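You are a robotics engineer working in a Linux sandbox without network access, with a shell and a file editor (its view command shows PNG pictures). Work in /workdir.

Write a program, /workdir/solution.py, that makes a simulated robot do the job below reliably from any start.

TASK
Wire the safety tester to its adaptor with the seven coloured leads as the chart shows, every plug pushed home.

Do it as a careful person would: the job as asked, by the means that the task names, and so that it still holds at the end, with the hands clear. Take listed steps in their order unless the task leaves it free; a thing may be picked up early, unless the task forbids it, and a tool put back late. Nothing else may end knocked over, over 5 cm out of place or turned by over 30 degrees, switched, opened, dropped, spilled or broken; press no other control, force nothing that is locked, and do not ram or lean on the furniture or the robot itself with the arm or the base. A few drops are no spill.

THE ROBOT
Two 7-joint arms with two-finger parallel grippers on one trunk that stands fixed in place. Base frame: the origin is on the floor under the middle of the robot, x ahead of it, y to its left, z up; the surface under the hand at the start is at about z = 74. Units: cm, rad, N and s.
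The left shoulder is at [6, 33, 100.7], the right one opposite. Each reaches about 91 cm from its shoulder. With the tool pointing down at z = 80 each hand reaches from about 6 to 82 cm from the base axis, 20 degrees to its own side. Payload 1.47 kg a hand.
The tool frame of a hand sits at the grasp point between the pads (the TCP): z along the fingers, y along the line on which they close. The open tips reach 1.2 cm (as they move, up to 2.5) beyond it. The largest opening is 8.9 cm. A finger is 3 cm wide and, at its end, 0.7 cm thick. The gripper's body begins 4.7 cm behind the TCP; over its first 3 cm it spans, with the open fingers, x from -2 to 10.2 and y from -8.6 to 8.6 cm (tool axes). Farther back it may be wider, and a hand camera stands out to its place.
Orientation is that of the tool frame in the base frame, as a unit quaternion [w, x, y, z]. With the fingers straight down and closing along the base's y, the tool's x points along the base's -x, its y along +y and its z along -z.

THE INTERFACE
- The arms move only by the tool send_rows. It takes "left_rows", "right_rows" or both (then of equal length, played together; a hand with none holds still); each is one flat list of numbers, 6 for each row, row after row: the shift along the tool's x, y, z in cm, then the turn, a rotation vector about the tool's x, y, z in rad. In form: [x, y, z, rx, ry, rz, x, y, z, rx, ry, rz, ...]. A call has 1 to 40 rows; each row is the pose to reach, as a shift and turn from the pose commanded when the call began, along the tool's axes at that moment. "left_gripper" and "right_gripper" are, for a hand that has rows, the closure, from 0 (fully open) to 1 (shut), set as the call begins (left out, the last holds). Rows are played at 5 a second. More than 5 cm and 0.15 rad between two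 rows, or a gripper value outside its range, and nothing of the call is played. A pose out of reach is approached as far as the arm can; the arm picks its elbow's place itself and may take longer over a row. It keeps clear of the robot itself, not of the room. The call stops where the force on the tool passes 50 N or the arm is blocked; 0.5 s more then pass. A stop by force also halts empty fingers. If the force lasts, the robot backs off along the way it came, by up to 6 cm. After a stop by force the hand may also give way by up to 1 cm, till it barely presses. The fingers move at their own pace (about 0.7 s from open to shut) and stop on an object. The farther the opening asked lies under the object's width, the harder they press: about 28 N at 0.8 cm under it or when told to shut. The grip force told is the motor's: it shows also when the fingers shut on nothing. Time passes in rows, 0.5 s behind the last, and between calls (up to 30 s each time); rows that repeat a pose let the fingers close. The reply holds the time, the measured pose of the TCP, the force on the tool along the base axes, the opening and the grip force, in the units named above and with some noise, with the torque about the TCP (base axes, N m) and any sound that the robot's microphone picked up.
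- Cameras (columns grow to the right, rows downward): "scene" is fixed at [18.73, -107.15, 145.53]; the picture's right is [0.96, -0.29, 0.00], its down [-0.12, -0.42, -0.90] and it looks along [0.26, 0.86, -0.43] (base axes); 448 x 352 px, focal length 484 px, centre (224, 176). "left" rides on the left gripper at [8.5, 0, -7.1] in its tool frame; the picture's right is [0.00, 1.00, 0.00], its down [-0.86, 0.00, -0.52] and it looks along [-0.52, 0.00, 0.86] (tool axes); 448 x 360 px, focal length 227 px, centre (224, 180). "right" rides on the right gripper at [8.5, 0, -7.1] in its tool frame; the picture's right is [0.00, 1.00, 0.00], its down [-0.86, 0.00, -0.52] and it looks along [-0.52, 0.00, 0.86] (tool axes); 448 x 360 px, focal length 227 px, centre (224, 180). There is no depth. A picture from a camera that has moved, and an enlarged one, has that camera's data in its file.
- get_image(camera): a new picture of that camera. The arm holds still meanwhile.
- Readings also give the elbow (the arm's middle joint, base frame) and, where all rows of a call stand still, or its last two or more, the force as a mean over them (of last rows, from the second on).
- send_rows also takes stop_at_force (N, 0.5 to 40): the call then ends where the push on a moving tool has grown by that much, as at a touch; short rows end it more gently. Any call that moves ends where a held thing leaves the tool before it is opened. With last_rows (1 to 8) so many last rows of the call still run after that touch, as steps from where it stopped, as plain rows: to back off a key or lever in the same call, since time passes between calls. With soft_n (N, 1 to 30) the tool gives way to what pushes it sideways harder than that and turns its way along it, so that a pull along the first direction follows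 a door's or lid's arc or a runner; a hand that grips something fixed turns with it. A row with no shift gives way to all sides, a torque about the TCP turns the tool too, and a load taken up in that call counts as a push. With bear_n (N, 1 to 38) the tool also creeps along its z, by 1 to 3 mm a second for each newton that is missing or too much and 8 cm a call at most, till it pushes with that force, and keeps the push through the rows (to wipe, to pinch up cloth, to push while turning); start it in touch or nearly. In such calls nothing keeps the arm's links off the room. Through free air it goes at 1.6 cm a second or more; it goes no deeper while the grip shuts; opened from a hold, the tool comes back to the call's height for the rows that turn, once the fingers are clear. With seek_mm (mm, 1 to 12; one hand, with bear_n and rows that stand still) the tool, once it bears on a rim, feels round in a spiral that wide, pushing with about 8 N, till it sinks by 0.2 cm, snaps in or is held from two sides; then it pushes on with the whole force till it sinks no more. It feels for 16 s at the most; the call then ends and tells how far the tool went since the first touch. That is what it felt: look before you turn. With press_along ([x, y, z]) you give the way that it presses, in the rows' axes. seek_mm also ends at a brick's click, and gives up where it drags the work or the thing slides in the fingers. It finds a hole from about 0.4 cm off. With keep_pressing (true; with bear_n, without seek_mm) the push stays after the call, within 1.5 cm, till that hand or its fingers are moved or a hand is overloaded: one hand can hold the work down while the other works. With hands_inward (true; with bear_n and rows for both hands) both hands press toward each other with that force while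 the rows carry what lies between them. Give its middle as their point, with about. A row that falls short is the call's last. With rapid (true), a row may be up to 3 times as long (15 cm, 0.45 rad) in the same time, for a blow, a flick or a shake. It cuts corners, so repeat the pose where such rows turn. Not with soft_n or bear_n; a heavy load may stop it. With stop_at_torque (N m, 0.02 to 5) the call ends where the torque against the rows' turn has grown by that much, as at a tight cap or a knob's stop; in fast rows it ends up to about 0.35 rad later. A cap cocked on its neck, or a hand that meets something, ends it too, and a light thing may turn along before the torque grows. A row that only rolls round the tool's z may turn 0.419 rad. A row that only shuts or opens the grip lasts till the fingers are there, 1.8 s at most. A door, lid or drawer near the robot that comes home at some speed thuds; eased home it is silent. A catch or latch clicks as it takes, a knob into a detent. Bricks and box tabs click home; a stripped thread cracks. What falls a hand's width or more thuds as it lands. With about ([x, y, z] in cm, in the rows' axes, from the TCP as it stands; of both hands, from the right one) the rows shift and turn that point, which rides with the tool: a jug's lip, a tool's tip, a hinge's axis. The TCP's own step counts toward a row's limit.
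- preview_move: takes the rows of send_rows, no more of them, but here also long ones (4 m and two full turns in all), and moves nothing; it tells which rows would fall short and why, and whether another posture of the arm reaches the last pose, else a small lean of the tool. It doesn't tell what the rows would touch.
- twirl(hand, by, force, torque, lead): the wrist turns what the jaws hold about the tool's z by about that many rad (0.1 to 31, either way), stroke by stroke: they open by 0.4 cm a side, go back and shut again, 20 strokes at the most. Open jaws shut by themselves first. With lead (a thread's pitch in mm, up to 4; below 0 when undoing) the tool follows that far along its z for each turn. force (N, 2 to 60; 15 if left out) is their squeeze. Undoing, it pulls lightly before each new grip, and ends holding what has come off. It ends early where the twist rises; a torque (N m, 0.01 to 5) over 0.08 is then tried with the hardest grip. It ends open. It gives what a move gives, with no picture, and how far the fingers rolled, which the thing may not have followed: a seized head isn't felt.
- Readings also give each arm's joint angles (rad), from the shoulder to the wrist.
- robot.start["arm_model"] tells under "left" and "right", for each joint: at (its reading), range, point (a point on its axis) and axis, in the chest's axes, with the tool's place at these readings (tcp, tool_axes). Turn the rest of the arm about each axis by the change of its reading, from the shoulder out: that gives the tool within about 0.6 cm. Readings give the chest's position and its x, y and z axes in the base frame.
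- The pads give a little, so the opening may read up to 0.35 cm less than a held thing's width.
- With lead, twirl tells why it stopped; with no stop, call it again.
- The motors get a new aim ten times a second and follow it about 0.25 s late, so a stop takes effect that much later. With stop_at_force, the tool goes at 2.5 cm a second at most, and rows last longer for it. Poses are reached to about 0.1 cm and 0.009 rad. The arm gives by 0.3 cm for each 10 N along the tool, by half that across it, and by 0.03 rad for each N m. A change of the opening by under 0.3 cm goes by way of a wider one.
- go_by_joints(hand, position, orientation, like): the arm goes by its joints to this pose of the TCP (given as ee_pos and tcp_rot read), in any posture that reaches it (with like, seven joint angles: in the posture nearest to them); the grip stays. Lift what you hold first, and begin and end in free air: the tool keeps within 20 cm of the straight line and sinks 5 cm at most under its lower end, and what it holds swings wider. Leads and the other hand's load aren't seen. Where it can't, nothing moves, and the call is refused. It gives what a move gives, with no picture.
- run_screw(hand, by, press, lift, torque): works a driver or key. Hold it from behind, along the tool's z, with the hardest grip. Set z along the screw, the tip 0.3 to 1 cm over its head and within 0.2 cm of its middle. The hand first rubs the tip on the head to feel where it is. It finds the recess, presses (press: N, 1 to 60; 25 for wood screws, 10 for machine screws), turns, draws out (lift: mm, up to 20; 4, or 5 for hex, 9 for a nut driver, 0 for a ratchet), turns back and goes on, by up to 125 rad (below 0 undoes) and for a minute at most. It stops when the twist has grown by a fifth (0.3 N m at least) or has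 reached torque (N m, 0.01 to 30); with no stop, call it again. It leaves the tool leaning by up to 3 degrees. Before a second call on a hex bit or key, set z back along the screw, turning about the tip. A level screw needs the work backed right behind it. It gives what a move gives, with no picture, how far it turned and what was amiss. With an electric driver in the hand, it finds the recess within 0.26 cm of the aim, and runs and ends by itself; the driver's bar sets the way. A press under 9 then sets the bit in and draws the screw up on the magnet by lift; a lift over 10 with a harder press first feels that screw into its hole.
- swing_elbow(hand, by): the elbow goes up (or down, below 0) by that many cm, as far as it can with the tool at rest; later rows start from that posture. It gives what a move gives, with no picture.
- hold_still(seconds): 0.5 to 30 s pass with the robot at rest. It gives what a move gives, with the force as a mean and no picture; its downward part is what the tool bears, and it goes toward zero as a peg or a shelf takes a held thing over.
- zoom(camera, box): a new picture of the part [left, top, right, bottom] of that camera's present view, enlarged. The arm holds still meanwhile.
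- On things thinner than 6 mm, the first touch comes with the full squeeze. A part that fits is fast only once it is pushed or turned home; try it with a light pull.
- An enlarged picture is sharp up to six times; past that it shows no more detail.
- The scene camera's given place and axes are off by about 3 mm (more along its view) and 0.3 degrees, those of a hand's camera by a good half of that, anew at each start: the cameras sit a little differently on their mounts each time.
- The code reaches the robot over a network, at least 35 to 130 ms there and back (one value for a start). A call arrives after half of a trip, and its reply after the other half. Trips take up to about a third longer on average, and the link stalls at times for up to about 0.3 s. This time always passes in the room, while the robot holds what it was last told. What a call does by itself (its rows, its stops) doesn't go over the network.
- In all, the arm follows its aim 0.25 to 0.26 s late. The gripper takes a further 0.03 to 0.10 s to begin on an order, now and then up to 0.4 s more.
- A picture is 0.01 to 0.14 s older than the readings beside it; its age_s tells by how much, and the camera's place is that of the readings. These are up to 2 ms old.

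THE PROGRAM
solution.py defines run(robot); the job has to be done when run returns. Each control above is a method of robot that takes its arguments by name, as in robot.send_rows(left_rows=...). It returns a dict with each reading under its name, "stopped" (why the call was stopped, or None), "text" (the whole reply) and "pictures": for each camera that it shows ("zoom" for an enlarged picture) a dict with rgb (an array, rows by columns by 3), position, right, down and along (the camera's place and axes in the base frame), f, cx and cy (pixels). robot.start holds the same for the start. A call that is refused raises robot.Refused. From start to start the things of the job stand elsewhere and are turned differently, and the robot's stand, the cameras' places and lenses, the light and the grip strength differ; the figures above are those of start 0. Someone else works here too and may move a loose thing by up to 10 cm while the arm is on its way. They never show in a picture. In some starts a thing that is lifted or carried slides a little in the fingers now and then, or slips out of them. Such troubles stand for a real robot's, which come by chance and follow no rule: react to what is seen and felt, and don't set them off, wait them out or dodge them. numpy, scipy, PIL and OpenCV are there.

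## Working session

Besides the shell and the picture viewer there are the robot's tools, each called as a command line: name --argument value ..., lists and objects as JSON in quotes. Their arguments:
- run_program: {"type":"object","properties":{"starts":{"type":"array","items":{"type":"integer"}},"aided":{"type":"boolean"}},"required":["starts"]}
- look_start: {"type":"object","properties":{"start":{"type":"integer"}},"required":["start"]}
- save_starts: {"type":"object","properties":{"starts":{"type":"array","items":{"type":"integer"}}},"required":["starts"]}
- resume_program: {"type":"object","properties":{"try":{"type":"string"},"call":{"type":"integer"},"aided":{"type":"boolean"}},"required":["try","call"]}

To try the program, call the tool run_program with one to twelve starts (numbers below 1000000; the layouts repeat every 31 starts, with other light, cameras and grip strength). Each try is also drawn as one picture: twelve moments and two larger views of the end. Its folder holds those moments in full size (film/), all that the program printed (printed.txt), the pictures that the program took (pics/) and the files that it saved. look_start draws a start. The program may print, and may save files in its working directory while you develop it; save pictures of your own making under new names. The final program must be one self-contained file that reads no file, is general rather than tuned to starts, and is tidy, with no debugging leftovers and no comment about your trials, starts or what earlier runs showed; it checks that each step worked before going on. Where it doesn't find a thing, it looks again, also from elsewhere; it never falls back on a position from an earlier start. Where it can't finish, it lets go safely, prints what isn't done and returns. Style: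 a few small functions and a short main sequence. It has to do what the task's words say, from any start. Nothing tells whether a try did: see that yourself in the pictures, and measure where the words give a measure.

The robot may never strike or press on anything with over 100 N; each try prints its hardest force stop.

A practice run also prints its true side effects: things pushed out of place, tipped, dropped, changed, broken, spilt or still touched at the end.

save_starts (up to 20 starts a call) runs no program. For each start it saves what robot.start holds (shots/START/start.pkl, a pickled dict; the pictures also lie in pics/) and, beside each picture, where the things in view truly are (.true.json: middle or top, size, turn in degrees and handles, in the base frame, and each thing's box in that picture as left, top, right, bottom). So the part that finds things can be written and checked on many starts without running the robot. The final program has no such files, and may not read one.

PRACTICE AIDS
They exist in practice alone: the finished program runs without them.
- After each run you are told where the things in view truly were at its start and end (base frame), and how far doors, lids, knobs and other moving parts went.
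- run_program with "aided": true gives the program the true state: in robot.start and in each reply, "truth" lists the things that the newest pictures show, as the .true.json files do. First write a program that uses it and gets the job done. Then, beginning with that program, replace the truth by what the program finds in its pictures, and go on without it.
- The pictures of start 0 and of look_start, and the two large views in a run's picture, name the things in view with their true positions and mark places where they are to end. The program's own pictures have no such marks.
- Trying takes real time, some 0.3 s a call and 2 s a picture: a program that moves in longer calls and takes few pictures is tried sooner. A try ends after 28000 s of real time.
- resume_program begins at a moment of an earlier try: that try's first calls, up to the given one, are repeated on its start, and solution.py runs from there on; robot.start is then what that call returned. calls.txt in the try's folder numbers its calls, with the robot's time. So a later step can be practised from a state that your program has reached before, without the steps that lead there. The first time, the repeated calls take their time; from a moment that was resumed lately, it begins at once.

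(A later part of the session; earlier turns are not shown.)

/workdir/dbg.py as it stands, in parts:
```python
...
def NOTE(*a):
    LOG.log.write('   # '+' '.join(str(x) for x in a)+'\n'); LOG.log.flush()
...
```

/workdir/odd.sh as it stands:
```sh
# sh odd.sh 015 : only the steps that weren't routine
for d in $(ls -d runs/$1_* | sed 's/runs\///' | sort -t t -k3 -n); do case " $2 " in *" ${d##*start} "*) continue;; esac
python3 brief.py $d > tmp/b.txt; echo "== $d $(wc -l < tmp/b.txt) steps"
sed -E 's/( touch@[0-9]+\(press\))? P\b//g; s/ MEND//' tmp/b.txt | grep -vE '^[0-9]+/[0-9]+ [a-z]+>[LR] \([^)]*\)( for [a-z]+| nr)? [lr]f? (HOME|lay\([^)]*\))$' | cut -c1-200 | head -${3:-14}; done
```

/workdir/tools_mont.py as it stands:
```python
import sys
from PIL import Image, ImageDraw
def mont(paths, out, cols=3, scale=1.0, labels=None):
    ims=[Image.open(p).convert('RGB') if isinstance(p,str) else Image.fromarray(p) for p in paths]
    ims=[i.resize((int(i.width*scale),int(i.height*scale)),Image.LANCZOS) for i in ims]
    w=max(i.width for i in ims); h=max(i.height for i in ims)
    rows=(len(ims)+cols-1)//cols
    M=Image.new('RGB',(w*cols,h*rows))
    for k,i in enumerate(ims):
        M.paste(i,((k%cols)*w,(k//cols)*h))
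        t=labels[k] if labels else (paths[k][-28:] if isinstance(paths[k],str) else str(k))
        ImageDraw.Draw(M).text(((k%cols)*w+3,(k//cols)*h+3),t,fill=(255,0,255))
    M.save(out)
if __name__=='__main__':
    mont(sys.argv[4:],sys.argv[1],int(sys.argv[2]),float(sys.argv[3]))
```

View /workdir/tmp/a.png

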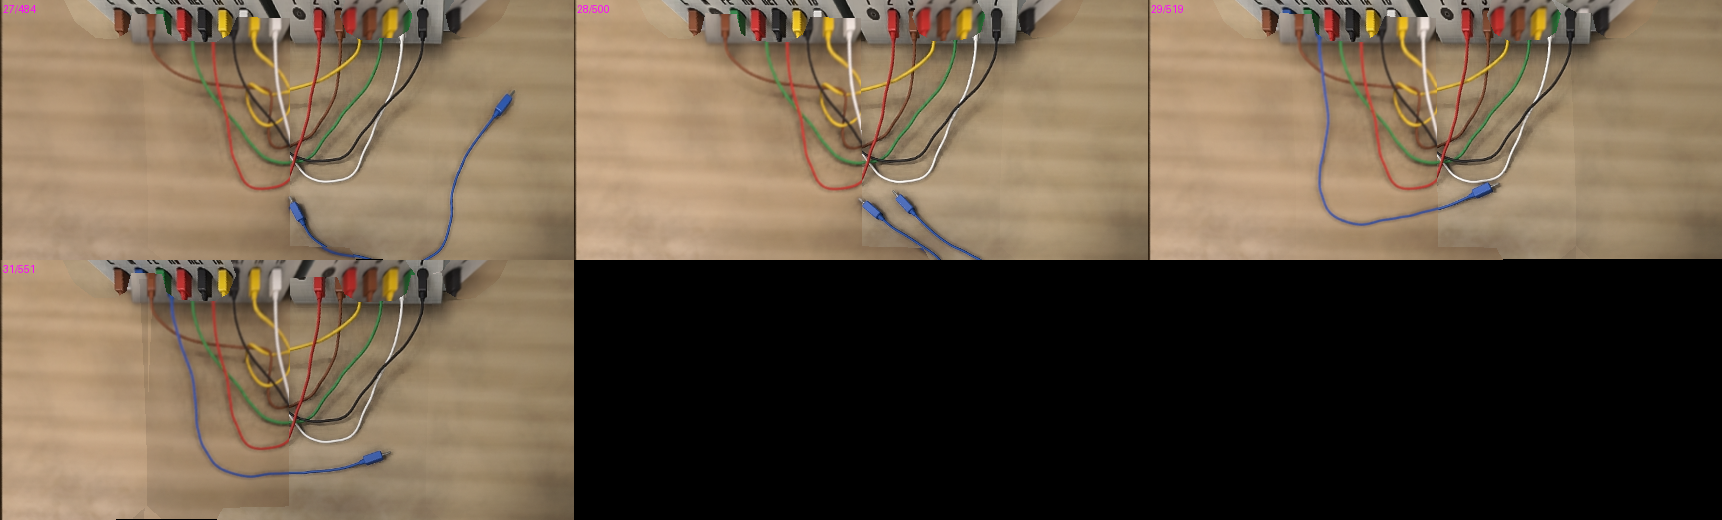

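run_program --starts '[63,65,66,74,75,77,78,79,80,83,87,90]'

```text
start 63: the program ran to its end; ended at 1075 s after 613 calls; force stops 0; side effects: none; picture: runs/026_start63/film.png
truly, at the start (base frame, cm): brown test lead middle [46.5, -4.0, 74.2]; brown test plug middle [60.1, -4.6, 74.6], turned -104.0 degrees; brown test plug middle [58.9, -9.7, 74.6], turned -104.0 degrees; blue test lead middle [48.8, -38.0, 74.2]; blue test plug middle [62.4, -39.1, 74.6], turned -106.0 degrees; blue test plug middle [60.9, -44.1, 74.6], turned -106.0 degrees; green test lead middle [53.2, 21.7, 74.4]; green test plug middle [63.9, 30.3, 74.6], turned -63.0 degrees; green test plug middle [66.2, 25.6, 74.6], turned -62.0 degrees; red test lead middle [36.4, -23.4, 74.2]; red test plug middle [50.0, -22.8, 74.6], turned -96.0 degrees; red test plug middle [49.2, -28.1, 74.6], turned -98.0 degrees; black test lead middle [47.3, 20.2, 74.3]; black test plug middle [60.7, 19.9, 74.6], turned -97.0 degrees; black test plug middle [59.9, 14.8, 74.6], turned -100.0 degrees; yellow test lead middle [36.3, -19.4, 74.4]
truly, at the end (base frame, cm): brown test lead middle [52.9, 1.0, 76.0]; brown test plug middle [63.6, 15.4, 78.5], turned -90.0 degrees; brown test plug middle [63.6, -14.2, 78.5], turned -91.0 degrees; blue test lead middle [51.3, 1.2, 76.3]; blue test plug middle [63.6, 12.5, 78.5], turned -89.0 degrees; blue test plug middle [63.6, -8.6, 78.5], turned -90.0 degrees; green test lead middle [55.6, -6.3, 77.2]; green test plug middle [63.6, 9.7, 78.5], turned -88.0 degrees; green test plug middle [63.6, -19.8, 78.5], turned -89.0 degrees; red test lead middle [51.1, -1.7, 75.9]; red test plug middle [63.6, 7.0, 78.5], turned -90.0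 degrees; red test plug middle [63.6, -11.4, 78.5], turned -90.0 degrees; black test lead middle [54.4, -8.2, 76.7]; black test plug middle [63.6, 4.2, 78.5], turned -90.0 degrees; black test plug middle [63.6, -25.4, 78.5], turned -90.0 degrees; yellow test lead middle [51.1, -7.9, 75.8]
All fourteen plugs are home.

start 65: the program ran to its end; ended at 1031 s after 604 calls; force stops 0; side effects: none; picture: runs/026_start65/film.png
truly, at the start (base frame, cm): brown test lead middle [44.0, 4.6, 74.3]; brown test plug middle [57.1, 8.5, 74.6], turned -86.0 degrees; brown test plug middle [57.5, 3.3, 74.6], turned -86.0 degrees; blue test lead middle [54.8, -34.9, 74.2]; blue test plug middle [67.7, -30.6, 74.6], turned -83.0 degrees; blue test plug middle [68.3, -35.7, 74.6], turned -83.0 degrees; green test lead middle [49.1, 30.0, 74.2]; green test plug middle [62.4, 31.6, 74.6], turned -95.0 degrees; green test plug middle [62.4, 26.4, 74.6], turned -94.0 degrees; red test lead middle [39.1, -16.9, 74.2]; red test plug middle [51.7, -11.9, 74.6], turned -79.0 degrees; red test plug middle [52.7, -17.0, 74.6], turned -79.0 degrees; black test lead middle [49.4, 40.9, 74.2]; black test plug middle [62.7, 43.8, 74.6], turned -89.0 degrees; black test plug middle [62.8, 38.6, 74.6], turned -89.0 degrees; yellow test lead middle [47.9, 2.7, 74.4]
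truly, at the end (base frame, cm): brown test lead middle [57.8, 10.2, 75.9]; brown test plug middle [68.6, 25.4, 78.5], turned -90.0 degrees; brown test plug middle [68.6, -4.2, 78.5], turned -90.0 degrees; blue test lead middle [56.3, 11.9, 76.1]; blue test plug middle [68.6, 22.6, 78.5], turned -90.0 degrees; blue test plug middle [68.6, 1.4, 78.5], turned -90.0 degrees; green test lead middle [57.8, 5.0, 76.1]; green test plug middle [68.6, 19.8, 78.5], turned -90.0 degrees; green test plug middle [68.6, -9.8, 78.5], turned -90.0 degrees; red test lead middle [55.9, 7.9, 76.2]; red test plug middle [68.6, 17.0, 78.5], turned -89.0 degrees; red test plug middle [68.6, -1.4, 78.5], turned -90.0 degrees; black test lead middle [57.6, -0.5, 76.4]; black test plug middle [68.6, 14.2, 78.5], turned -90.0 degrees; black test plug middle [68.6, -15.4, 78.5], turned -89.0 degrees; yellow test lead middle [58.9, 3.6, 76.1]
All fourteen plugs are home.

start 66: the program ran to its end; ended at 994 s after 565 calls; force stops 0; side effects: none; picture: runs/026_start66/film.png
truly, at the start (base frame, cm): brown test lead middle [51.6, -0.3, 74.8]; brown test plug middle [64.8, -3.0, 74.6], turned -116.0 degrees; brown test plug middle [62.5, -7.7, 74.6], turned -116.0 degrees; blue test lead middle [57.2, -31.5, 74.2]; blue test plug middle [69.8, -36.6, 74.6], turned -123.0 degrees; blue test plug middle [66.9, -41.0, 74.6], turned -123.0 degrees; green test lead middle [50.5, 14.5, 74.2]; green test plug middle [63.0, 19.8, 74.6], turned -78.0 degrees; green test plug middle [64.1, 14.7, 74.6], turned -78.0 degrees; red test lead middle [42.0, -22.1, 74.2]; red test plug middle [54.6, -16.8, 74.6], turned -78.0 degrees; red test plug middle [55.7, -21.9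, 74.6], turned -78.0 degrees; black test lead middle [48.7, 25.6, 74.2]; black test plug middle [61.0, 31.3, 74.6], turned -76.0 degrees; black test plug middle [62.3, 26.3, 74.6], turned -76.0 degrees; yellow test lead middle [42.2, -6.9, 74.2]
truly, at the end (base frame, cm): brown test lead middle [57.9, 0.1, 76.2]; brown test plug middle [68.6, 15.4, 78.5], turned -90.0 degrees; brown test plug middle [68.6, -14.2, 78.5], turned -90.0 degrees; blue test lead middle [56.3, 1.3, 76.4]; blue test plug middle [68.6, 12.6, 78.5], turned -110.0 degrees; blue test plug middle [68.6, -8.6, 78.5], turned -91.0 degrees; green test lead middle [57.6, -5.0, 76.3]; green test plug middle [68.6, 9.7, 78.5], turned -89.0 degrees; green test plug middle [68.6, -19.8, 78.5], turned -90.0 degrees; red test lead middle [55.9, -2.4, 76.3]; red test plug middle [68.6, 6.9, 78.5], turned -89.0 degrees; red test plug middle [68.6, -11.4, 78.5], turned -90.0 degrees; black test lead middle [57.6, -10.5, 76.4]; black test plug middle [68.6, 4.2, 78.5], turned -90.0 degrees; black test plug middle [68.6, -25.4, 78.5], turned -90.0 degrees; yellow test lead middle [56.1, -7.5, 75.8]
All fourteen plugs are home.

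start 74: the program ran to its end; ended at 962 s after 563 calls; force stops 0; side effects: none; picture: runs/026_start74/film.png
truly, at the start (base frame, cm): brown test lead middle [41.1, -10.1, 74.3]; brown test plug middle [53.2, -3.7, 74.6], turned -73.0 degrees; brown test plug middle [54.6, -8.8, 74.6], turned -76.0 degrees; blue test lead middle [39.8, -42.5, 74.2]; blue test plug middle [52.2, -37.0, 74.6], turned -77.0 degrees; blue test plug middle [53.4, -42.1, 74.6], turned -77.0 degrees; green test lead middle [43.9, 21.1, 74.2]; green test plug middle [57.1, 18.0, 74.6], turned -115.0 degrees; green test plug middle [54.9, 13.2, 74.6], turned -115.0 degrees; red test lead middle [46.7, -21.1, 74.2]; red test plug middle [60.1, -23.7, 74.6], turned -113.0 degrees; red test plug middle [58.0, -28.5, 74.6], turned -113.0 degrees; black test lead middle [45.6, 36.3, 74.2]; black test plug middle [58.2, 31.0, 74.6], turned -124.0 degrees; black test plug middle [55.3, 26.7, 74.6], turned -124.0 degrees; yellow test lead middle [37.2, -18.5, 74.4]
truly, at the end (base frame, cm): brown test lead middle [53.0, 0.2, 76.2]; brown test plug middle [63.6, 15.4, 78.5], turned -90.0 degrees; brown test plug middle [63.6, -14.2, 78.5], turned -90.0 degrees; blue test lead middle [51.2, 1.7, 76.6]; blue test plug middle [63.6, 12.5, 78.5], turned -89.0 degrees; blue test plug middle [63.6, -8.6, 78.5], turned -90.0 degrees; green test lead middle [53.3, -3.4, 76.4]; green test plug middle [63.6, 9.8, 78.5], turned -90.0 degrees; green test plug middle [63.6, -19.8, 78.5], turned -90.0 degrees; red test lead middle [51.6, -3.4, 76.8]; red test plug middle [63.6, 7.0, 78.5], turned -114.0 degrees; red test plug middle [63.6, -11.4, 78.5], turned -90.0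 degrees; black test lead middle [54.0, -8.4, 76.4]; black test plug middle [63.6, 4.2, 78.5], turned -90.0 degrees; black test plug middle [63.6, -25.4, 78.5], turned -89.0 degrees; yellow test lead middle [51.8, -8.0, 76.8]
All fourteen plugs are home.

start 75: the program ran to its end; ended at 856 s after 493 calls; force stops 0; side effects: none; picture: runs/026_start75/film.png
truly, at the start (base frame, cm): brown test lead middle [42.7, 5.6, 74.2]; brown test plug middle [55.7, 4.7, 74.6], turned -104.0 degrees; brown test plug middle [55.5, -0.6, 74.6], turned -110.0 degrees; blue test lead middle [52.1, -37.0, 74.2]; blue test plug middle [65.3, -33.7, 74.6], turned -87.0 degrees; blue test plug middle [65.6, -38.9, 74.6], turned -87.0 degrees; green test lead middle [61.8, 25.9, 74.4]; green test plug middle [70.8, 36.5, 74.6], turned -69.0 degrees; green test plug middle [72.7, 31.7, 74.6], turned -69.0 degrees; red test lead middle [41.5, -12.5, 74.3]; red test plug middle [54.4, -17.4, 74.6], turned -120.0 degrees; red test plug middle [51.4, -21.5, 74.6], turned -124.0 degrees; black test lead middle [50.8, 37.5, 74.2]; black test plug middle [63.7, 33.1, 74.6], turned -120.0 degrees; black test plug middle [61.2, 28.6, 74.6], turned -120.0 degrees; yellow test lead middle [39.7, -10.5, 74.4]
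truly, at the end (base frame, cm): brown test lead middle [57.8, 5.8, 75.7]; brown test plug middle [68.6, 20.4, 78.5], turned -90.0 degrees; brown test plug middle [68.6, -9.2, 78.5], turned -91.0 degrees; blue test lead middle [56.3, 6.5, 76.1]; blue test plug middle [68.6, 17.5, 78.5], turned -89.0 degrees; blue test plug middle [68.6, -3.6, 78.5], turned -90.0 degrees; green test lead middle [58.1, 0.6, 77.1]; green test plug middle [68.6, 14.8, 78.5], turned 90.0 degrees; green test plug middle [68.6, -14.8, 78.5], turned -76.0 degrees; red test lead middle [59.3, 1.9, 76.5]; red test plug middle [68.6, 12.0, 78.5], turned -106.0 degrees; red test plug middle [68.6, -6.4, 78.5], turned 89.0 degrees; black test lead middle [57.6, -5.5, 76.5]; black test plug middle [68.6, 9.1, 78.5], turned -89.0 degrees; black test plug middle [68.6, -20.4, 78.5], turned -89.0 degrees; yellow test lead middle [56.1, -2.3, 75.8]
All fourteen plugs are home.

start 77: the program ran to its end; ended at 1039 s after 625 calls; force stops 0; side effects: none; picture: runs/026_start77/film.png
truly, at the start (base frame, cm): brown test lead middle [48.5, -10.6, 74.3]; brown test plug middle [61.5, -14.7, 74.6], turned -119.0 degrees; brown test plug middle [59.1, -19.2, 74.6], turned -118.0 degrees; blue test lead middle [54.2, -45.8, 74.2]; blue test plug middle [67.6, -48.1, 74.6], turned -111.0 degrees; blue test plug middle [65.8, -53.0, 74.6], turned -111.0 degrees; green test lead middle [47.0, 8.0, 74.2]; green test plug middle [60.5, 7.3, 74.6], turned -104.0 degrees; green test plug middle [59.3, 2.2, 74.6], turned -104.0 degrees; red test lead middle [40.5, -35.9, 74.2]; red test plug middle [53.3, -31.4, 74.6], turned -81.0 degrees; red test plug middle [54.1, -36.5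, 74.6], turned -81.0 degrees; black test lead middle [37.9, 6.7, 74.2]; black test plug middle [50.4, 12.1, 74.6], turned -76.0 degrees; black test plug middle [51.1, 8.5, 74.6], turned -75.0 degrees; yellow test lead middle [48.6, -26.5, 74.2]
truly, at the end (base frame, cm): brown test lead middle [58.5, -10.6, 76.3]; brown test plug middle [68.6, 5.4, 78.5], turned -90.0 degrees; brown test plug middle [68.6, -24.2, 78.5], turned -89.0 degrees; blue test lead middle [56.4, -8.9, 76.2]; blue test plug middle [68.6, 2.6, 78.5], turned -89.0 degrees; blue test plug middle [68.6, -18.6, 78.5], turned -90.0 degrees; green test lead middle [57.7, -14.5, 76.5]; green test plug middle [68.6, -0.2, 78.5], turned -90.0 degrees; green test plug middle [68.6, -29.8, 78.5], turned -89.0 degrees; red test lead middle [56.5, -14.4, 76.0]; red test plug middle [68.6, -3.1, 78.5], turned -89.0 degrees; red test plug middle [68.6, -21.4, 78.5], turned -90.0 degrees; black test lead middle [58.2, -18.2, 77.0]; black test plug middle [68.6, -5.8, 78.5], turned -90.0 degrees; black test plug middle [68.6, -35.4, 78.5], turned -90.0 degrees; yellow test lead middle [56.1, -17.6, 75.9]
All fourteen plugs are home.

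start 78: the program ran to its end; ended at 1139 s after 637 calls; force stops 0; side effects: none; picture: runs/026_start78/film.png
truly, at the start (base frame, cm): brown test lead middle [41.3, -10.0, 74.2]; brown test plug middle [54.5, -13.1, 74.6], turned -114.0 degrees; brown test plug middle [52.4, -17.8, 74.6], turned -114.0 degrees; blue test lead middle [33.7, -51.8, 74.2]; blue test plug middle [44.6, -43.7, 74.6], turned -64.0 degrees; blue test plug middle [46.8, -48.4, 74.6], turned -65.0 degrees; green test lead middle [44.1, 1.7, 74.4]; green test plug middle [56.8, 7.2, 74.6], turned -77.0 degrees; green test plug middle [57.5, 1.9, 74.6], turned -76.0 degrees; red test lead middle [46.7, -42.3, 74.2]; red test plug middle [58.4, -35.3, 74.6], turned -70.0 degrees; red test plug middle [60.2, -40.2, 74.6], turned -70.0 degrees; black test lead middle [35.8, 7.7, 74.2]; black test plug middle [48.8, 11.6, 74.6], turned -84.0 degrees; black test plug middle [49.3, 6.6, 74.6], turned -83.0 degrees; yellow test lead middle [37.5, -21.9, 74.2]
truly, at the end (base frame, cm): brown test lead middle [52.7, -9.3, 76.0]; brown test plug middle [63.6, 5.4, 78.5], turned -90.0 degrees; brown test plug middle [63.6, -24.2, 78.5], turned -90.0 degrees; blue test lead middle [51.6, -10.1, 76.5]; blue test plug middle [63.6, 2.6, 78.5], turned -90.0 degrees; blue test plug middle [63.6, -18.6, 78.5], turned -90.0 degrees; green test lead middle [52.6, -15.1, 76.5]; green test plug middle [63.6, -0.2, 78.5], turned -89.0 degrees; green test plug middle [63.6, -29.8, 78.5], turned -90.0 degrees; red test lead middle [51.1, -12.2, 75.9]; red test plug middle [63.6, -3.0, 78.5], turned -90.0 degrees; red test plug middle [63.6, -21.4, 78.5], turned -89.0 degrees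; black test lead middle [52.5, -20.6, 77.0]; black test plug middle [63.6, -5.8, 78.5], turned -89.0 degrees; black test plug middle [63.6, -35.4, 78.5], turned -90.0 degrees; yellow test lead middle [51.1, -17.3, 75.8]
All fourteen plugs are home.

start 79: the program ran to its end; ended at 1142 s after 655 calls; force stops 0; side effects: none; picture: runs/026_start79/film.png
truly, at the start (base frame, cm): brown test lead middle [46.9, -11.6, 74.3]; brown test plug middle [59.9, -7.9, 74.6], turned -77.0 degrees; brown test plug middle [60.4, -13.0, 74.6], turned -89.0 degrees; blue test lead middle [54.9, -41.0, 74.2]; blue test plug middle [68.4, -42.6, 74.6], turned -108.0 degrees; blue test plug middle [66.9, -47.5, 74.6], turned -108.0 degrees; green test lead middle [52.1, 19.1, 74.2]; green test plug middle [65.3, 15.8, 74.6], turned -115.0 degrees; green test plug middle [63.1, 11.1, 74.6], turned -115.0 degrees; red test lead middle [49.0, -27.0, 74.3]; red test plug middle [61.9, -29.3, 74.6], turned -110.0 degrees; red test plug middle [61.0, -34.5, 74.6], turned -111.0 degrees; black test lead middle [42.6, 26.4, 74.3]; black test plug middle [55.9, 23.7, 74.6], turned -113.0 degrees; black test plug middle [53.9, 18.9, 74.6], turned -113.0 degrees; yellow test lead middle [42.7, -18.5, 74.3]
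truly, at the end (base frame, cm): brown test lead middle [57.7, -4.2, 76.0]; brown test plug middle [68.6, 10.4, 78.5], turned -89.0 degrees; brown test plug middle [68.6, -19.2, 78.5], turned -90.0 degrees; blue test lead middle [56.4, -4.2, 76.2]; blue test plug middle [68.6, 7.5, 78.5], turned -89.0 degrees; blue test plug middle [68.6, -13.6, 78.5], turned -90.0 degrees; green test lead middle [57.8, -9.2, 76.5]; green test plug middle [68.6, 4.8, 78.5], turned -90.0 degrees; green test plug middle [68.6, -24.8, 78.5], turned -89.0 degrees; red test lead middle [58.3, -9.3, 77.1]; red test plug middle [68.6, 2.0, 78.5], turned 91.0 degrees; red test plug middle [68.6, -16.4, 78.5], turned -59.0 degrees; black test lead middle [57.8, -14.3, 76.7]; black test plug middle [68.6, -0.8, 78.5], turned -89.0 degrees; black test plug middle [68.6, -30.4, 78.5], turned -90.0 degrees; yellow test lead middle [56.5, -11.7, 75.8]
All fourteen plugs are home.

start 80: the program ran to its end; ended at 1025 s after 597 calls; force stops 0; side effects: none; picture: runs/026_start80/film.png
truly, at the start (base frame, cm): brown test lead middle [45.2, -4.7, 74.3]; brown test plug middle [58.9, -4.3, 74.6], turned -97.0 degrees; brown test plug middle [58.0, -9.1, 74.6], turned -100.0 degrees; blue test lead middle [62.8, -34.3, 74.2]; blue test plug middle [75.7, -38.5, 74.6], turned -119.0 degrees; green test lead middle [48.5, 10.5, 74.2]; green test plug middle [58.8, 19.4, 74.6], turned -59.0 degrees; green test plug middle [61.4, 14.9, 74.6], turned -62.0 degrees; red test lead middle [35.9, -13.5, 74.0]; red test plug middle [49.1, -10.3, 74.6], turned -87.0 degrees; red test plug middle [49.3, -15.5, 74.6], turned -87.0 degrees; black test lead middle [54.5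, 24.4, 74.2]; black test plug middle [67.3, 28.9, 74.6], turned -82.0 degrees; black test plug middle [68.1, 23.7, 74.6], turned -82.0 degrees; yellow test lead middle [44.0, -14.6, 74.3]; yellow test plug middle [57.9, -13.6, 74.6], turned -108.0 degrees
truly, at the end (base frame, cm): brown test lead middle [57.8, 0.7, 75.9]; brown test plug middle [68.6, 15.4, 78.5], turned -90.0 degrees; brown test plug middle [68.6, -14.2, 78.5], turned -89.0 degrees; blue test lead middle [56.4, 1.3, 76.4]; blue test plug middle [68.6, 12.6, 78.5], turned -130.0 degrees; blue test plug middle [68.6, -8.6, 78.5], turned -90.0 degrees; green test lead middle [57.6, -5.0, 76.4]; green test plug middle [68.6, 9.8, 78.5], turned -90.0 degrees; green test plug middle [68.6, -19.8, 78.5], turned -89.0 degrees; red test lead middle [56.1, -1.9, 75.8]; red test plug middle [68.6, 7.0, 78.5], turned -90.0 degrees; red test plug middle [68.6, -11.4, 78.5], turned -90.0 degrees; black test lead middle [57.6, -10.5, 76.4]; black test plug middle [68.6, 4.2, 78.5], turned -89.0 degrees; black test plug middle [68.6, -25.4, 78.5], turned -90.0 degrees; yellow test lead middle [56.1, -9.2, 76.3]
All fourteen plugs are home.

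start 83: the program ran to its end; ended at 905 s after 531 calls; force stops 0; side effects: none; picture: runs/026_start83/film.png
truly, at the start (base frame, cm): brown test lead middle [42.1, -12.5, 74.3]; brown test plug middle [51.6, -2.8, 74.6], turned -57.0 degrees; brown test plug middle [54.6, -7.0, 74.6], turned -55.0 degrees; blue test lead middle [38.9, -38.1, 74.4]; blue test plug middle [52.3, -37.3, 74.6], turned -95.0 degrees; blue test plug middle [52.0, -42.6, 74.6], turned -95.0 degrees; green test lead middle [39.2, 14.8, 74.3]; green test plug middle [52.2, 19.3, 74.6], turned -82.0 degrees; green test plug middle [52.7, 14.0, 74.6], turned -81.0 degrees; red test lead middle [38.3, -30.3, 74.2]; red test plug middle [50.0, -23.7, 74.6], turned -70.0 degrees; red test plug middle [51.9, -28.4, 74.6], turned -80.0 degrees; black test lead middle [29.8, 23.1, 74.2]; black test plug middle [42.9, 27.0, 74.6], turned -85.0 degrees; black test plug middle [43.4, 21.8, 74.6], turned -85.0 degrees; yellow test lead middle [37.8, -8.9, 74.3]
truly, at the end (base frame, cm): brown test lead middle [47.8, 0.8, 75.9]; brown test plug middle [58.6, 15.4, 78.5], turned -90.0 degrees; brown test plug middle [58.6, -14.2, 78.5], turned -90.0 degrees; blue test lead middle [46.3, 1.5, 76.1]; blue test plug middle [58.6, 12.5, 78.5], turned -89.0 degrees; blue test plug middle [58.6, -8.6, 78.5], turned -90.0 degrees; green test lead middle [48.0, -5.3, 77.1]; green test plug middle [58.6, 9.8, 78.5], turned 90.0 degrees; green test plug middle [58.6, -19.9, 78.5], turned 96.0 degrees; red test lead middle [46.6, -5.1, 76.0]; red test plug middle [58.6, 7.0, 78.5], turned -90.0 degrees; red test plug middle [58.6, -11.4, 78.5], turned -90.0 degrees; black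 test lead middle [47.6, -10.5, 76.5]; black test plug middle [58.6, 4.1, 78.5], turned -89.0 degrees; black test plug middle [58.6, -25.4, 78.5], turned -91.0 degrees; yellow test lead middle [46.7, -8.2, 76.0]
All fourteen plugs are home.

start 87: the program ran to its end; ended at 1088 s after 610 calls; force stops 0; side effects: none; picture: runs/026_start87/film.png
truly, at the start (base frame, cm): brown test lead middle [40.6, -1.0, 74.3]; brown test plug middle [52.6, 5.4, 74.6], turned -72.0 degrees; brown test plug middle [54.1, 0.5, 74.6], turned -72.0 degrees; blue test lead middle [48.1, -22.3, 74.2]; blue test plug middle [61.7, -22.4, 74.6], turned -102.0 degrees; blue test plug middle [60.7, -27.5, 74.6], turned -102.0 degrees; green test lead middle [55.1, 44.9, 74.2]; green test plug middle [67.7, 40.0, 74.6], turned -124.0 degrees; green test plug middle [64.8, 35.6, 74.6], turned -124.0 degrees; red test lead middle [36.4, -9.0, 74.3]; red test plug middle [49.3, -5.6, 74.6], turned -80.0 degrees; red test plug middle [50.1, -10.6, 74.6], turned -87.0 degrees; black test lead middle [43.5, 31.4, 74.2]; black test plug middle [55.0, 38.6, 74.6], turned -69.0 degrees; black test plug middle [56.9, 33.8, 74.6], turned -69.0 degrees; yellow test lead middle [44.7, -7.4, 74.5]
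truly, at the end (base frame, cm): brown test lead middle [52.8, 10.5, 75.9]; brown test plug middle [63.6, 25.4, 78.5], turned -90.0 degrees; brown test plug middle [63.6, -4.2, 78.5], turned -90.0 degrees; blue test lead middle [51.6, 10.1, 76.2]; blue test plug middle [63.6, 22.6, 78.5], turned -90.0 degrees; blue test plug middle [63.6, 1.4, 78.5], turned -90.0 degrees; green test lead middle [52.5, 5.0, 76.6]; green test plug middle [63.6, 19.8, 78.5], turned -90.0 degrees; green test plug middle [63.6, -9.8, 78.5], turned -89.0 degrees; red test lead middle [53.3, 6.3, 77.3]; red test plug middle [63.6, 17.0, 78.5], turned -88.0 degrees; red test plug middle [63.6, -1.4, 78.5], turned -90.0 degrees; black test lead middle [52.8, 1.0, 76.8]; black test plug middle [63.6, 14.1, 78.5], turned -89.0 degrees; black test plug middle [63.6, -15.4, 78.5], turned -90.0 degrees; yellow test lead middle [51.3, 3.3, 75.8]
All fourteen plugs are home.

start 90: the program ran to its end; ended at 1019 s after 609 calls; force stops 0; side effects: none; picture: runs/026_start90/film.png
truly, at the start (base frame, cm): brown test lead middle [50.2, -10.6, 74.2]; brown test plug middle [59.9, -1.1, 74.6], turned -56.0 degrees; brown test plug middle [62.7, -5.4, 74.6], turned -56.0 degrees; blue test lead middle [58.2, -44.0, 74.2]; blue test plug middle [71.3, -40.1, 74.6], turned -84.0 degrees; blue test plug middle [71.8, -45.3, 74.6], turned -84.0 degrees; green test lead middle [44.6, 19.6, 74.2]; green test plug middle [58.0, 17.1, 74.6], turned -112.0 degrees; green test plug middle [56.1, 12.2, 74.6], turned -112.0 degrees; red test lead middle [41.9, -30.7, 74.2]; red test plug middle [54.3, -26.0, 74.6], turned -80.0 degrees; red test plug middle [55.9, -31.0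, 74.6], turned -89.0 degrees; black test lead middle [47.6, 29.8, 74.2]; black test plug middle [60.8, 26.6, 74.6], turned -114.0 degrees; black test plug middle [58.7, 21.9, 74.6], turned -114.0 degrees; yellow test lead middle [42.3, -19.8, 74.3]
truly, at the end (base frame, cm): brown test lead middle [57.7, 0.7, 76.0]; brown test plug middle [68.6, 15.4, 78.5], turned -90.0 degrees; brown test plug middle [68.6, -14.2, 78.5], turned -90.0 degrees; blue test lead middle [56.2, 1.9, 76.2]; blue test plug middle [68.6, 12.5, 78.5], turned -89.0 degrees; blue test plug middle [68.6, -8.6, 78.5], turned -90.0 degrees; green test lead middle [57.6, -4.8, 76.3]; green test plug middle [68.6, 9.8, 78.5], turned -89.0 degrees; green test plug middle [68.6, -19.8, 78.5], turned -90.0 degrees; red test lead middle [55.9, -2.5, 76.2]; red test plug middle [68.6, 7.0, 78.5], turned -90.0 degrees; red test plug middle [68.6, -11.4, 78.5], turned -90.0 degrees; black test lead middle [57.6, -10.7, 76.5]; black test plug middle [68.6, 4.1, 78.5], turned -89.0 degrees; black test plug middle [68.6, -25.4, 78.5], turned -89.0 degrees; yellow test lead middle [56.1, -7.6, 75.9]
All fourteen plugs are home.
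```

```bash
cd /workdir && rm -rf src_v6 && cp -r src src_v6 && ls runs | grep ^026 | tr '\n' ' '; ls runs/026_start63 runs/026_start63/film | head -30; sh odd.sh 026 "" 12
```

```text
026_start63 026_start65 026_start66 026_start74 026_start75 026_start77 026_start78 026_start79 026_start80 026_start83 026_start87 026_start90 runs/026_start63:
calls.txt
film
film.png
log.txt
pics
printed.txt
solution.py
t004.json
t005.json
t007.json
t009.json
t011.json
t012.json
t013.json
t014.json
t016.json
t024.json
t025.json
t026.json
t027.json
t029.json
t034.json
t040.json
t041.json
t042.json
t043.json
t045.json
t054.json
t055.json
== 026_start63 29 steps
0/14 bla>L (61,20 -0.1) for bro nohand draw[8] g0.19 tow(49,21)
2/43 bla>R (60,15 -0.2) for bro nohand draw[8] g0.26 tow(52,16)
4/73 whi>L (61,8 -0.0) for bro nohand draw[8] g0.27 tow(53,8)
6/103 whi>R (60,3 0.1) for bro nohand draw[8] g0.28 tow(52,3)
8/134 bro>L (60,-5 -0.2) nohand draw[8] g0.27 tow(52,-3)
19/323 gre>R (49,2 0.7) for bla l T lay(42,5 1.1)
20/340 bla>L (52,25 1.0) l HIND3320 hold1.9 lay(49,30 1.2)
21/355 bla>L (49,28 1.6) l noseek(-0.6,-0.1,0.3) SLIP@367 touch@369(press) HOME
23/393 gre>R (50,-4 2.6) r T noseek(0.2,0.1,0.6) touch@405(press) lay(46,-22 -1.3)
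24/416 gre>R (45,-22 -1.1) r T HOME
25/435 gre>L (49,10 1.6) l T HOME
== 026_start65 28 steps
9/167 yel>L (49,24 0.6) l T HOME
10/185 yel>R (58,-2 -1.7) r T HIND2200 hold0.0 lay(51,-1 -1.3)
11/201 yel>R (51,-1 -1.4) r T HOME
== 026_start66 27 steps
5/89 whi>R (58,3 0.2) for bro l HIND2200 hold0.0 lay(51,13 0.9)
7/121 yel>L (56,-5 -0.1) for bro r g1.33 lay(49,-12 -0.7)
== 026_start74 27 steps
== 026_start75 22 steps
9/170 whi>R (57,24 0.8) nr l touch@175(close_on) lay(42,-4 -0.4)
13/233 gre>L (69,37 0.8) l noseek(-0.3,-0.2,0.1) HOME
21/372 blu>L (44,-2 0.8) l HOME touch@398(close_on)
== 026_start77 29 steps
14/253 whi>L (46,16 1.4) l touch@258(close_on) lay(58,8 0.6)
22/396 bla>R (74,10 -3.0) nohand draw[0] none
23/407 bla>R (75,10 -3.1) nohand draw[0] none
24/417 FAR bla>R (55,-10 -0.3) r draw[8] g0.30 touch@435(draw_out) tow(47,-7)
25/442 bla>R (53,-9 -0.3) r T touch@447(close_on) HOME
28/495 blu>L (44,-16 0.5) l HOME g1.30
== 026_start78 29 steps
10/185 red>L (58,-35 0.3) nohand draw[8] g0.28 tow(49,-39)
11/200 red>L (56,-36 0.2) nohand draw[8] g0.28 tow(47,-38)
13/232 blu>L (49,-24 0.6) for red rf T lay(50,-37 2.9)
15/269 whi>R (59,13 0.4) nr l HIND1200 hold0.0 lay(39,-13 -0.7)
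20/358 gre>L (53,15 0.7) r noseek(-0.7,0.0,0.2) touch@373(press) lay(48,17 0.7)
26/473 blu>L (52,-37 -0.1) nr r T lay(38,-17 0.0)
27/489 blu>R (47,-48 -0.5) r T HOME
28/507 blu>L (39,-16 0.5) l T HOME
== 026_start79 31 steps
19/337 gre>L (64,23 0.0) l noseek(-0.5,-0.1,0.4) touch@352(press) HOME
21/376 bla>L (56,23 0.2) l T touch@386(carry) lay(54,23 0.2)FAILED
22/394 bla>L (56,23 0.3) l T lay(54,16 -0.1)
23/411 bla>L (55,15 -0.0) r T HOME
24/430 bla>R (53,-7 -0.9) r T touch@438(take)
25/445 bla>R (52,-7 -0.9) r T touch@450(close_on) touch@454(take)
26/461 bla>R (55,-6 -0.8) r T HIND1055 hold-2.0 lay(43,-8 -1.3)
27/477 bla>R (43,-10 -1.3) r T HOME
30/528 blu>L (44,-11 0.5) l HOME touch@599(close_on) g1.30
== 026_start80 27 steps
2/46 bla>R (68,24 0.2) for bro nohand draw[8] g0.29 tow(60,22)
5/93 whi>L (56,5 0.2) for bro l touch@98(close_on) lay(43,16 1.3)
9/163 whi>R (57,4 0.6) for red l T draw[8] g0.33 tow(41,18)
12/212 whi>R (48,11 -0.7) nr r T lay(43,-2 -1.2)
13/229 whi>L (45,20 -0.3) r T HOME
14/246 whi>R (44,-5 -1.4) r T HOME
== 026_start83 25 steps
== 026_start87 30 steps
5/89 whi>R (60,6 -0.3) for bro nohand draw[8] tow(53,9)
6/103 whi>R (56,7 -0.3) for bro l HIND2220 hold1.9
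7/118 whi>R (58,6 -0.3) for bro l HIND1200 hold0.0 lay(44,19 1.2)
18/302 red>L (42,14 0.5) l noseek(-0.0,-0.1,-0.1) HOME
== 026_start90 29 steps
0/14 gre>L (58,18 -0.3) for bro l touch@18(close_on) g2.35
1/25 gre>L (58,17 -0.3) for bro l touch@30(close_on) g2.37
2/37 gre>L (58,17 -0.3) for bro l draw[8] g0.33 tow(45,20)
5/84 whi>R (65,4 0.1) for bro nohand draw[8] g0.25 tow(57,3)
```

View /workdir/runs/026_start79/film.png

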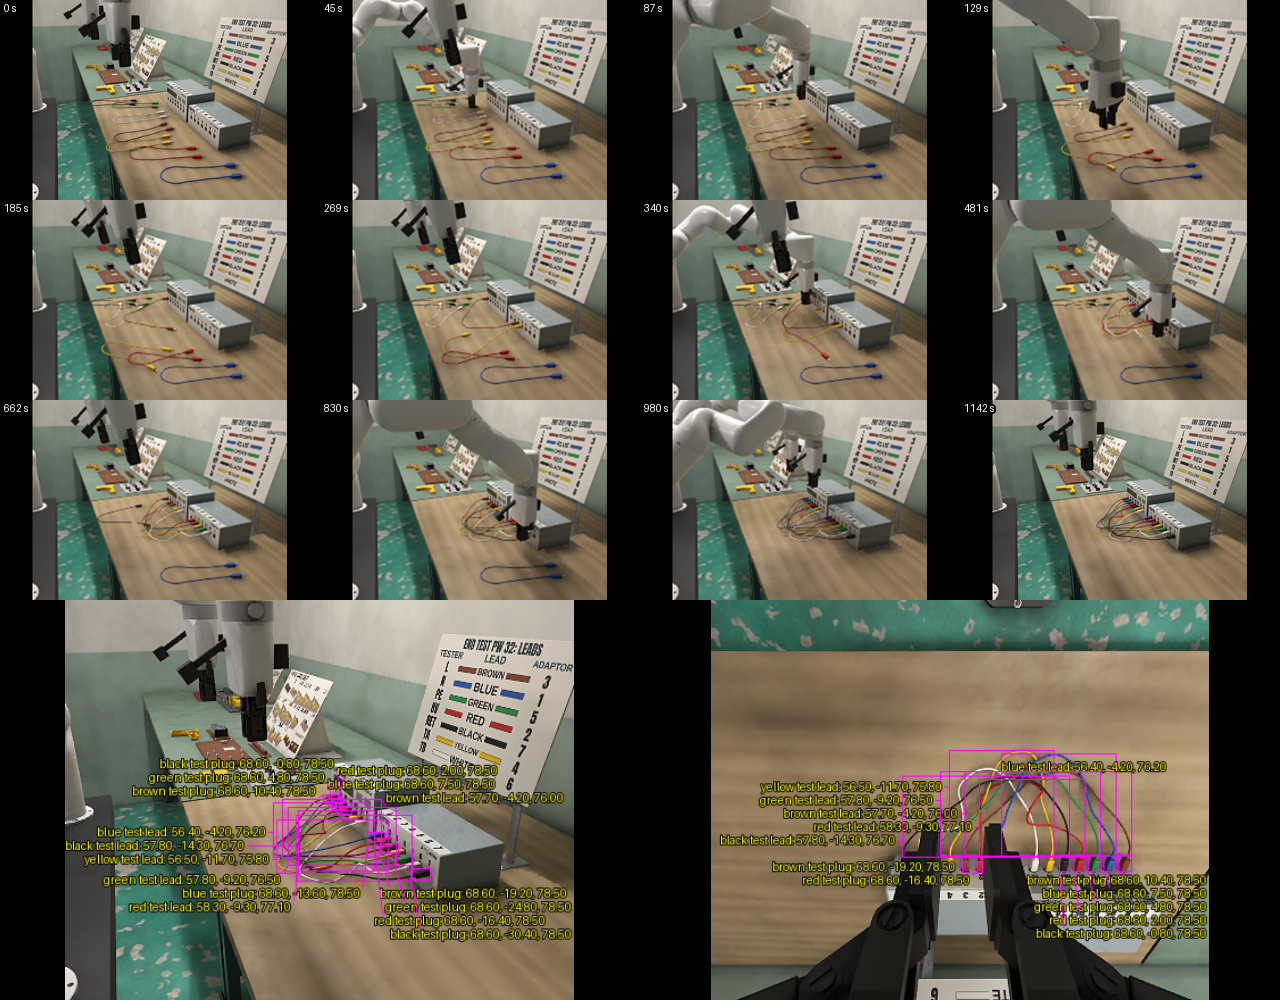

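```bash
cd /workdir && python3 brief.py 026_start77 18 27; python3 maps.py 026_start77 19,20,21,22,23,25; cp tmp/a.png tmp/b.png; python3 at.py 026 90:17,29,50 87:110,116 79:437,449,470; awk '/^014 /,/^024 /' runs/026_start90/log.txt | cut -c1-220
```

```text
18/322 gre>L (58,18 0.8) l lay(59,10 0.0)
19/339 gre>L (60,10 0.0) r HOME
20/356 gre>R (45,-11 -0.7) r HOME
21/373 MEND bla>L (50,12 0.1) r HOME
22/396 MEND bla>R (74,10 -3.0) nohand draw[0] none
23/407 bla>R (75,10 -3.1) nohand draw[0] none
24/417 FAR bla>R (55,-10 -0.3) r draw[8] g0.30 touch@435(draw_out) tow(47,-7)
25/442 bla>R (53,-9 -0.3) r T touch@447(close_on) HOME MEND
26/461 blu>L (67,-48 -0.4) nr r lay(42,-17 0.0)
29
014 zoom {'camera': 'right', 'box': [208, 25, 433, 206]} complete>step>survey>ask
   # loose bro(60,-1 0.6 m0.8) bro(62,-5 0.6 m0.8) blu(71,-45 0.1 m0.8) blu(71,-40 0.1 m0.8) gre(56,13 -0.4 m0.9) gre(58,18 -0.4 m0.9) red(54,-26 0.2 m0.9) red(55,-31 0.0 m0.9) bla(58,22 -0.4 m0.8) bla(61,27 -0.4 m0.8) y
   # order ['brown', 'yellow', 'white', 'green', 'black', 'red', 'blue'] {'brown': -1, 'yellow': -1, 'white': 1, 'green': 1, 'black': 1, 'red': -1, 'blue': -1}
   # advance green left [57.75 17.5  74.6 ] -0.35 ready False ('left', 0) ('left', 'right') stalls 0 fails 0 for brown tangled False
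015 t15.9 r18(1.6) complete>step>fetch>hover>approach>ask send n7  l [56.64, 18.03, 86.58] y-0.14 F[1.0, -0.1, 0.0] g2.35 j [ 0.3  2.  -3. ] 
016 zoom {'camera': 'left', 'box': [112, 60, 336, 240]} complete>step>fetch>hover>inspect>ask
   # close [57.68 17.48 74.6 ] -0.37 m0.94 hold -1.3 hindrance [np.int64(0), np.int64(0), np.int64(0), np.int64(0)]
017 t17.7 r20(0.9) complete>step>fetch>take>close_on>ask send n3  l [56.52, 18.04, 79.44] y-0.14 F[-0.8, 0.0, 0.1] g2.35 j [ 0.3  2.  -3. ] 
018 t19.4 r22(1.7) complete>step>fetch>take>close_on>ask send n1 {'stop_at_force': 5} l [56.5, 18.01, 77.68] y-0.14 F[-0.3, -0.4, 0.3] g2.35 j [ 0.3  2.  -3. ] ["stopped in row 1 (left hand): the force on the tool change
   # close_on gap 2.35 [-0.3, -0.4, 0.3]
019 t20.9 r23(1.1) complete>step>fetch>let_go>ask send n1  l [56.52, 18.04, 77.67] y-0.14 F[-1.0, -1.7, 1.9] g2.43 j [ 0.3  2.  -3. ] 
020 t26.8 r26(3.0) complete>step>fetch>let_go>ask send n4 {'stop_at_force': 5} l [56.74, 17.94, 90.91] y-0.14 F[-0.4, 0.3, -0.6] g2.37 j [ 0.2  1.9 -3. ] 
021 t29.0 r28(1.7) complete>step>survey>ask send n7  l [41.05, 15.93, 110.02] y-0.00 F[0.8, -0.6, 0.1] g2.37 j [ 0.3  2.1 -2.7] | r [40.48, -26.02, 110.1] y-0.01 F[0.2, -0.7, 0.2] g2.33 j [ 0.3  2.2 -2.9] 
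022 zoom {'camera': 'left', 'box': [15, 25, 240, 206]} complete>step>survey>ask
023 zoom {'camera': 'left', 'box': [208, 25, 433, 206]} complete>step>survey>ask
024 zoom {'camera': 'right', 'box': [15, 25, 240, 206]} complete>step>survey>ask
```

View /workdir/tmp/b.png

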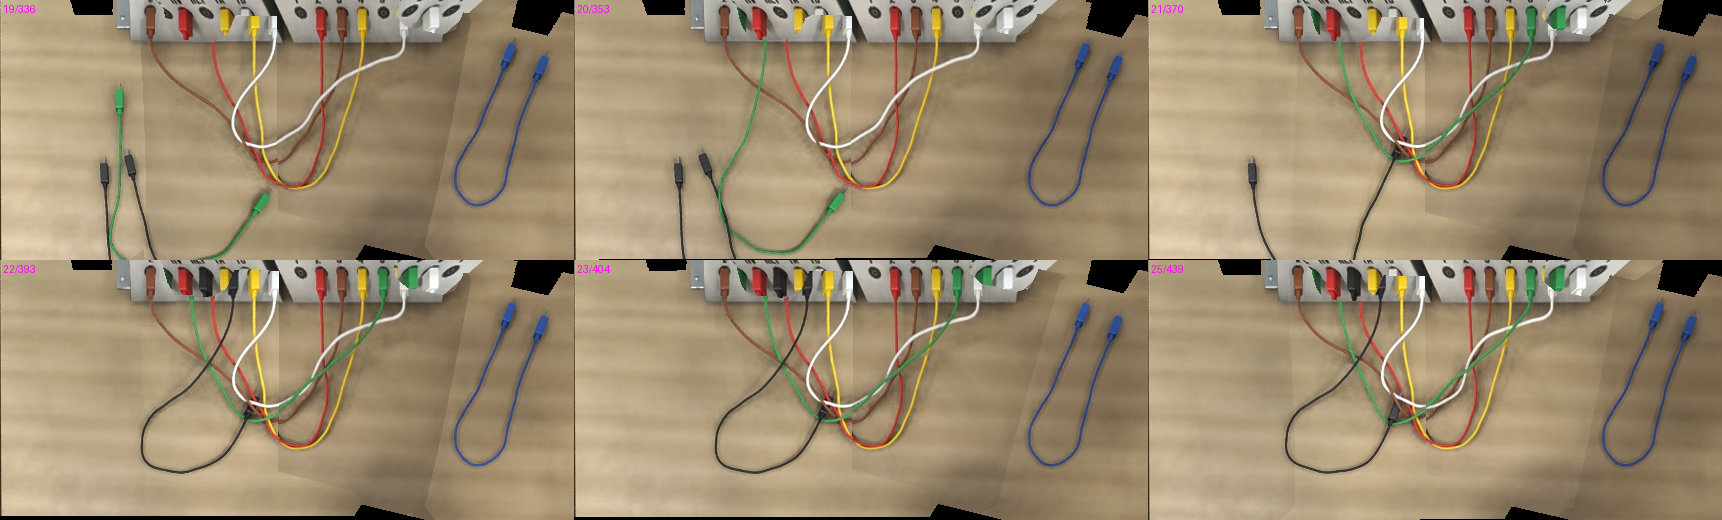

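View /workdir/tmp/a.png

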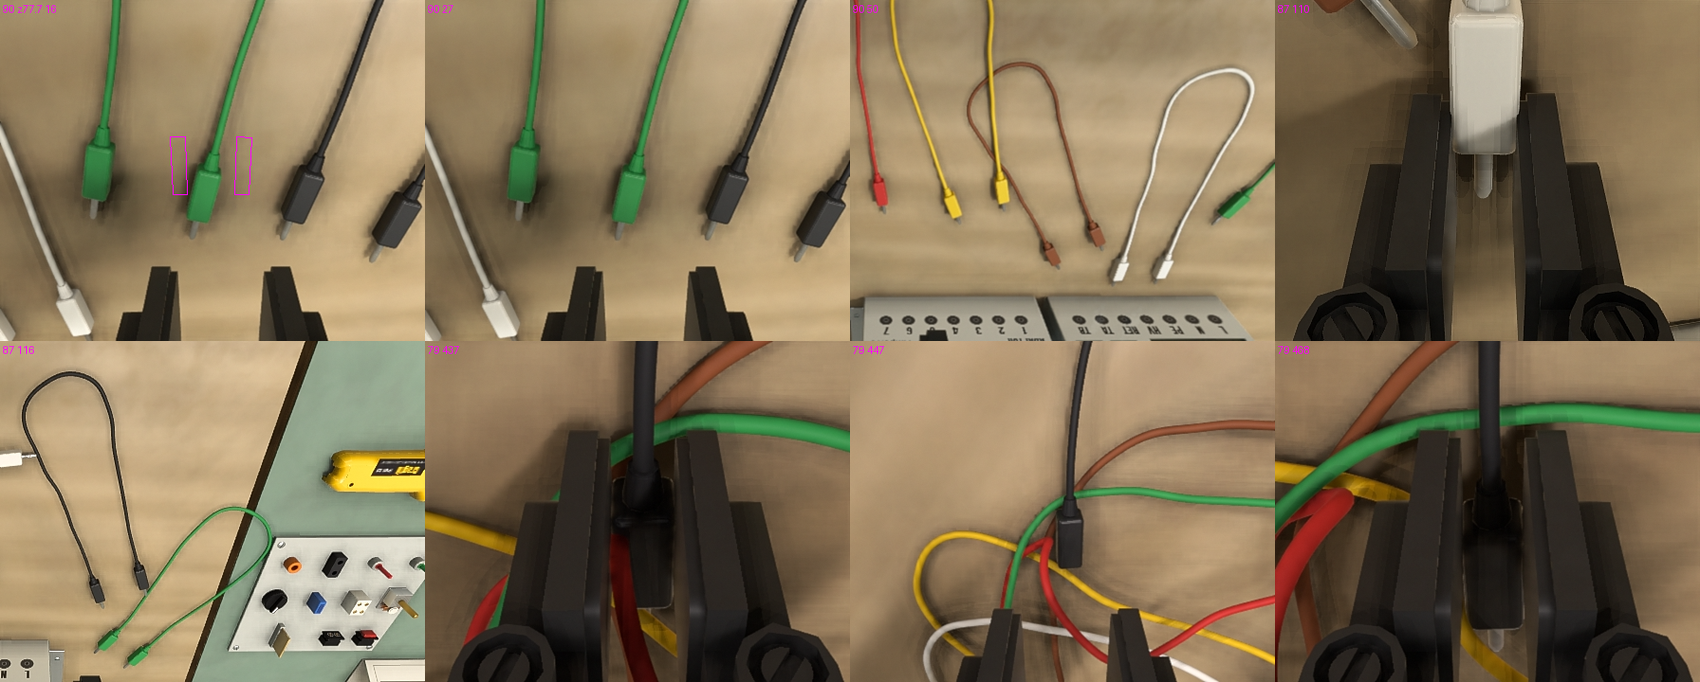

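```bash
cd /workdir && cat > final.sh <<'EOF'
# builds the program without the development logging
cd /workdir; cat src/[0-9]*.py | grep -vE '^\s*NOTE\(|# DEV' > ${1:-solution.py}
python3 - ${1:-solution.py} <<'PY'
import sys,ast,re,collections
s=open(sys.argv[1]).read(); t=ast.parse(s)
print('lines',s.count('\n'),'NOTE' in s)
for i,l in enumerate(s.split('\n'),1):
    if len(l)>120: print('long',i,len(l),l.strip()[:70])
words=collections.Counter(re.findall(r'[A-Za-z_]\w*',s))
for n in ast.walk(t):
    if isinstance(n,(ast.FunctionDef,ast.ClassDef)):
        if words[n.name]<2: print('unused',n.name)
        if isinstance(n,ast.FunctionDef):
            if n.end_lineno-n.lineno>22: print('big',n.name,n.end_lineno-n.lineno+1)
            loads={m.id for m in ast.walk(n) if isinstance(m,ast.Name) and isinstance(m.ctx,ast.Load)}
            for m in ast.walk(n):
                nm=m.id if isinstance(m,ast.Name) and isinstance(m.ctx,ast.Store) else m.arg if isinstance(m,ast.arg) else None
                if nm and nm not in loads and nm not in('_','self'): print('unused local',n.name,nm)
    elif isinstance(n,ast.Name) and n.id.isupper() and words[n.id]<2: print('unused',n.id)
    elif isinstance(n,ast.alias) and words[n.asname or n.name]<2: print('unused import',n.name)
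    elif isinstance(n,ast.Attribute) and isinstance(n.ctx,ast.Store) and len(re.findall(r'\.'+n.attr+r'\b',s))<2: print('unused attr',n.attr)
PY
EOF
sh final.sh tmp/final.py
```

```text
lines 1189 False
long 136 122 return np.minimum(self.focal / np.linalg.norm(points - self.origin, ax
long 181 121 yield name, np.logaddexp(2.2 * np.array(tint), 2.2 * np.array(TINTS["w
long 356 131 tries += [(scores[i, j], *self.grid[i, j, :2], model.yaw) for i, j in 
long 358 127 covers = np.array([self.cover((BODY_SHAPE, *TAIL_SHAPE), one).ravel() 
long 883 122 cost = 20 * taken + toll * apart(grid, self.plug.at) + sum(weight * np
long 974 122 watch = {hand: eased(hand, pose_at((x - back, y + SIDE[hand] * spread,
unused run
big fetch 25
```

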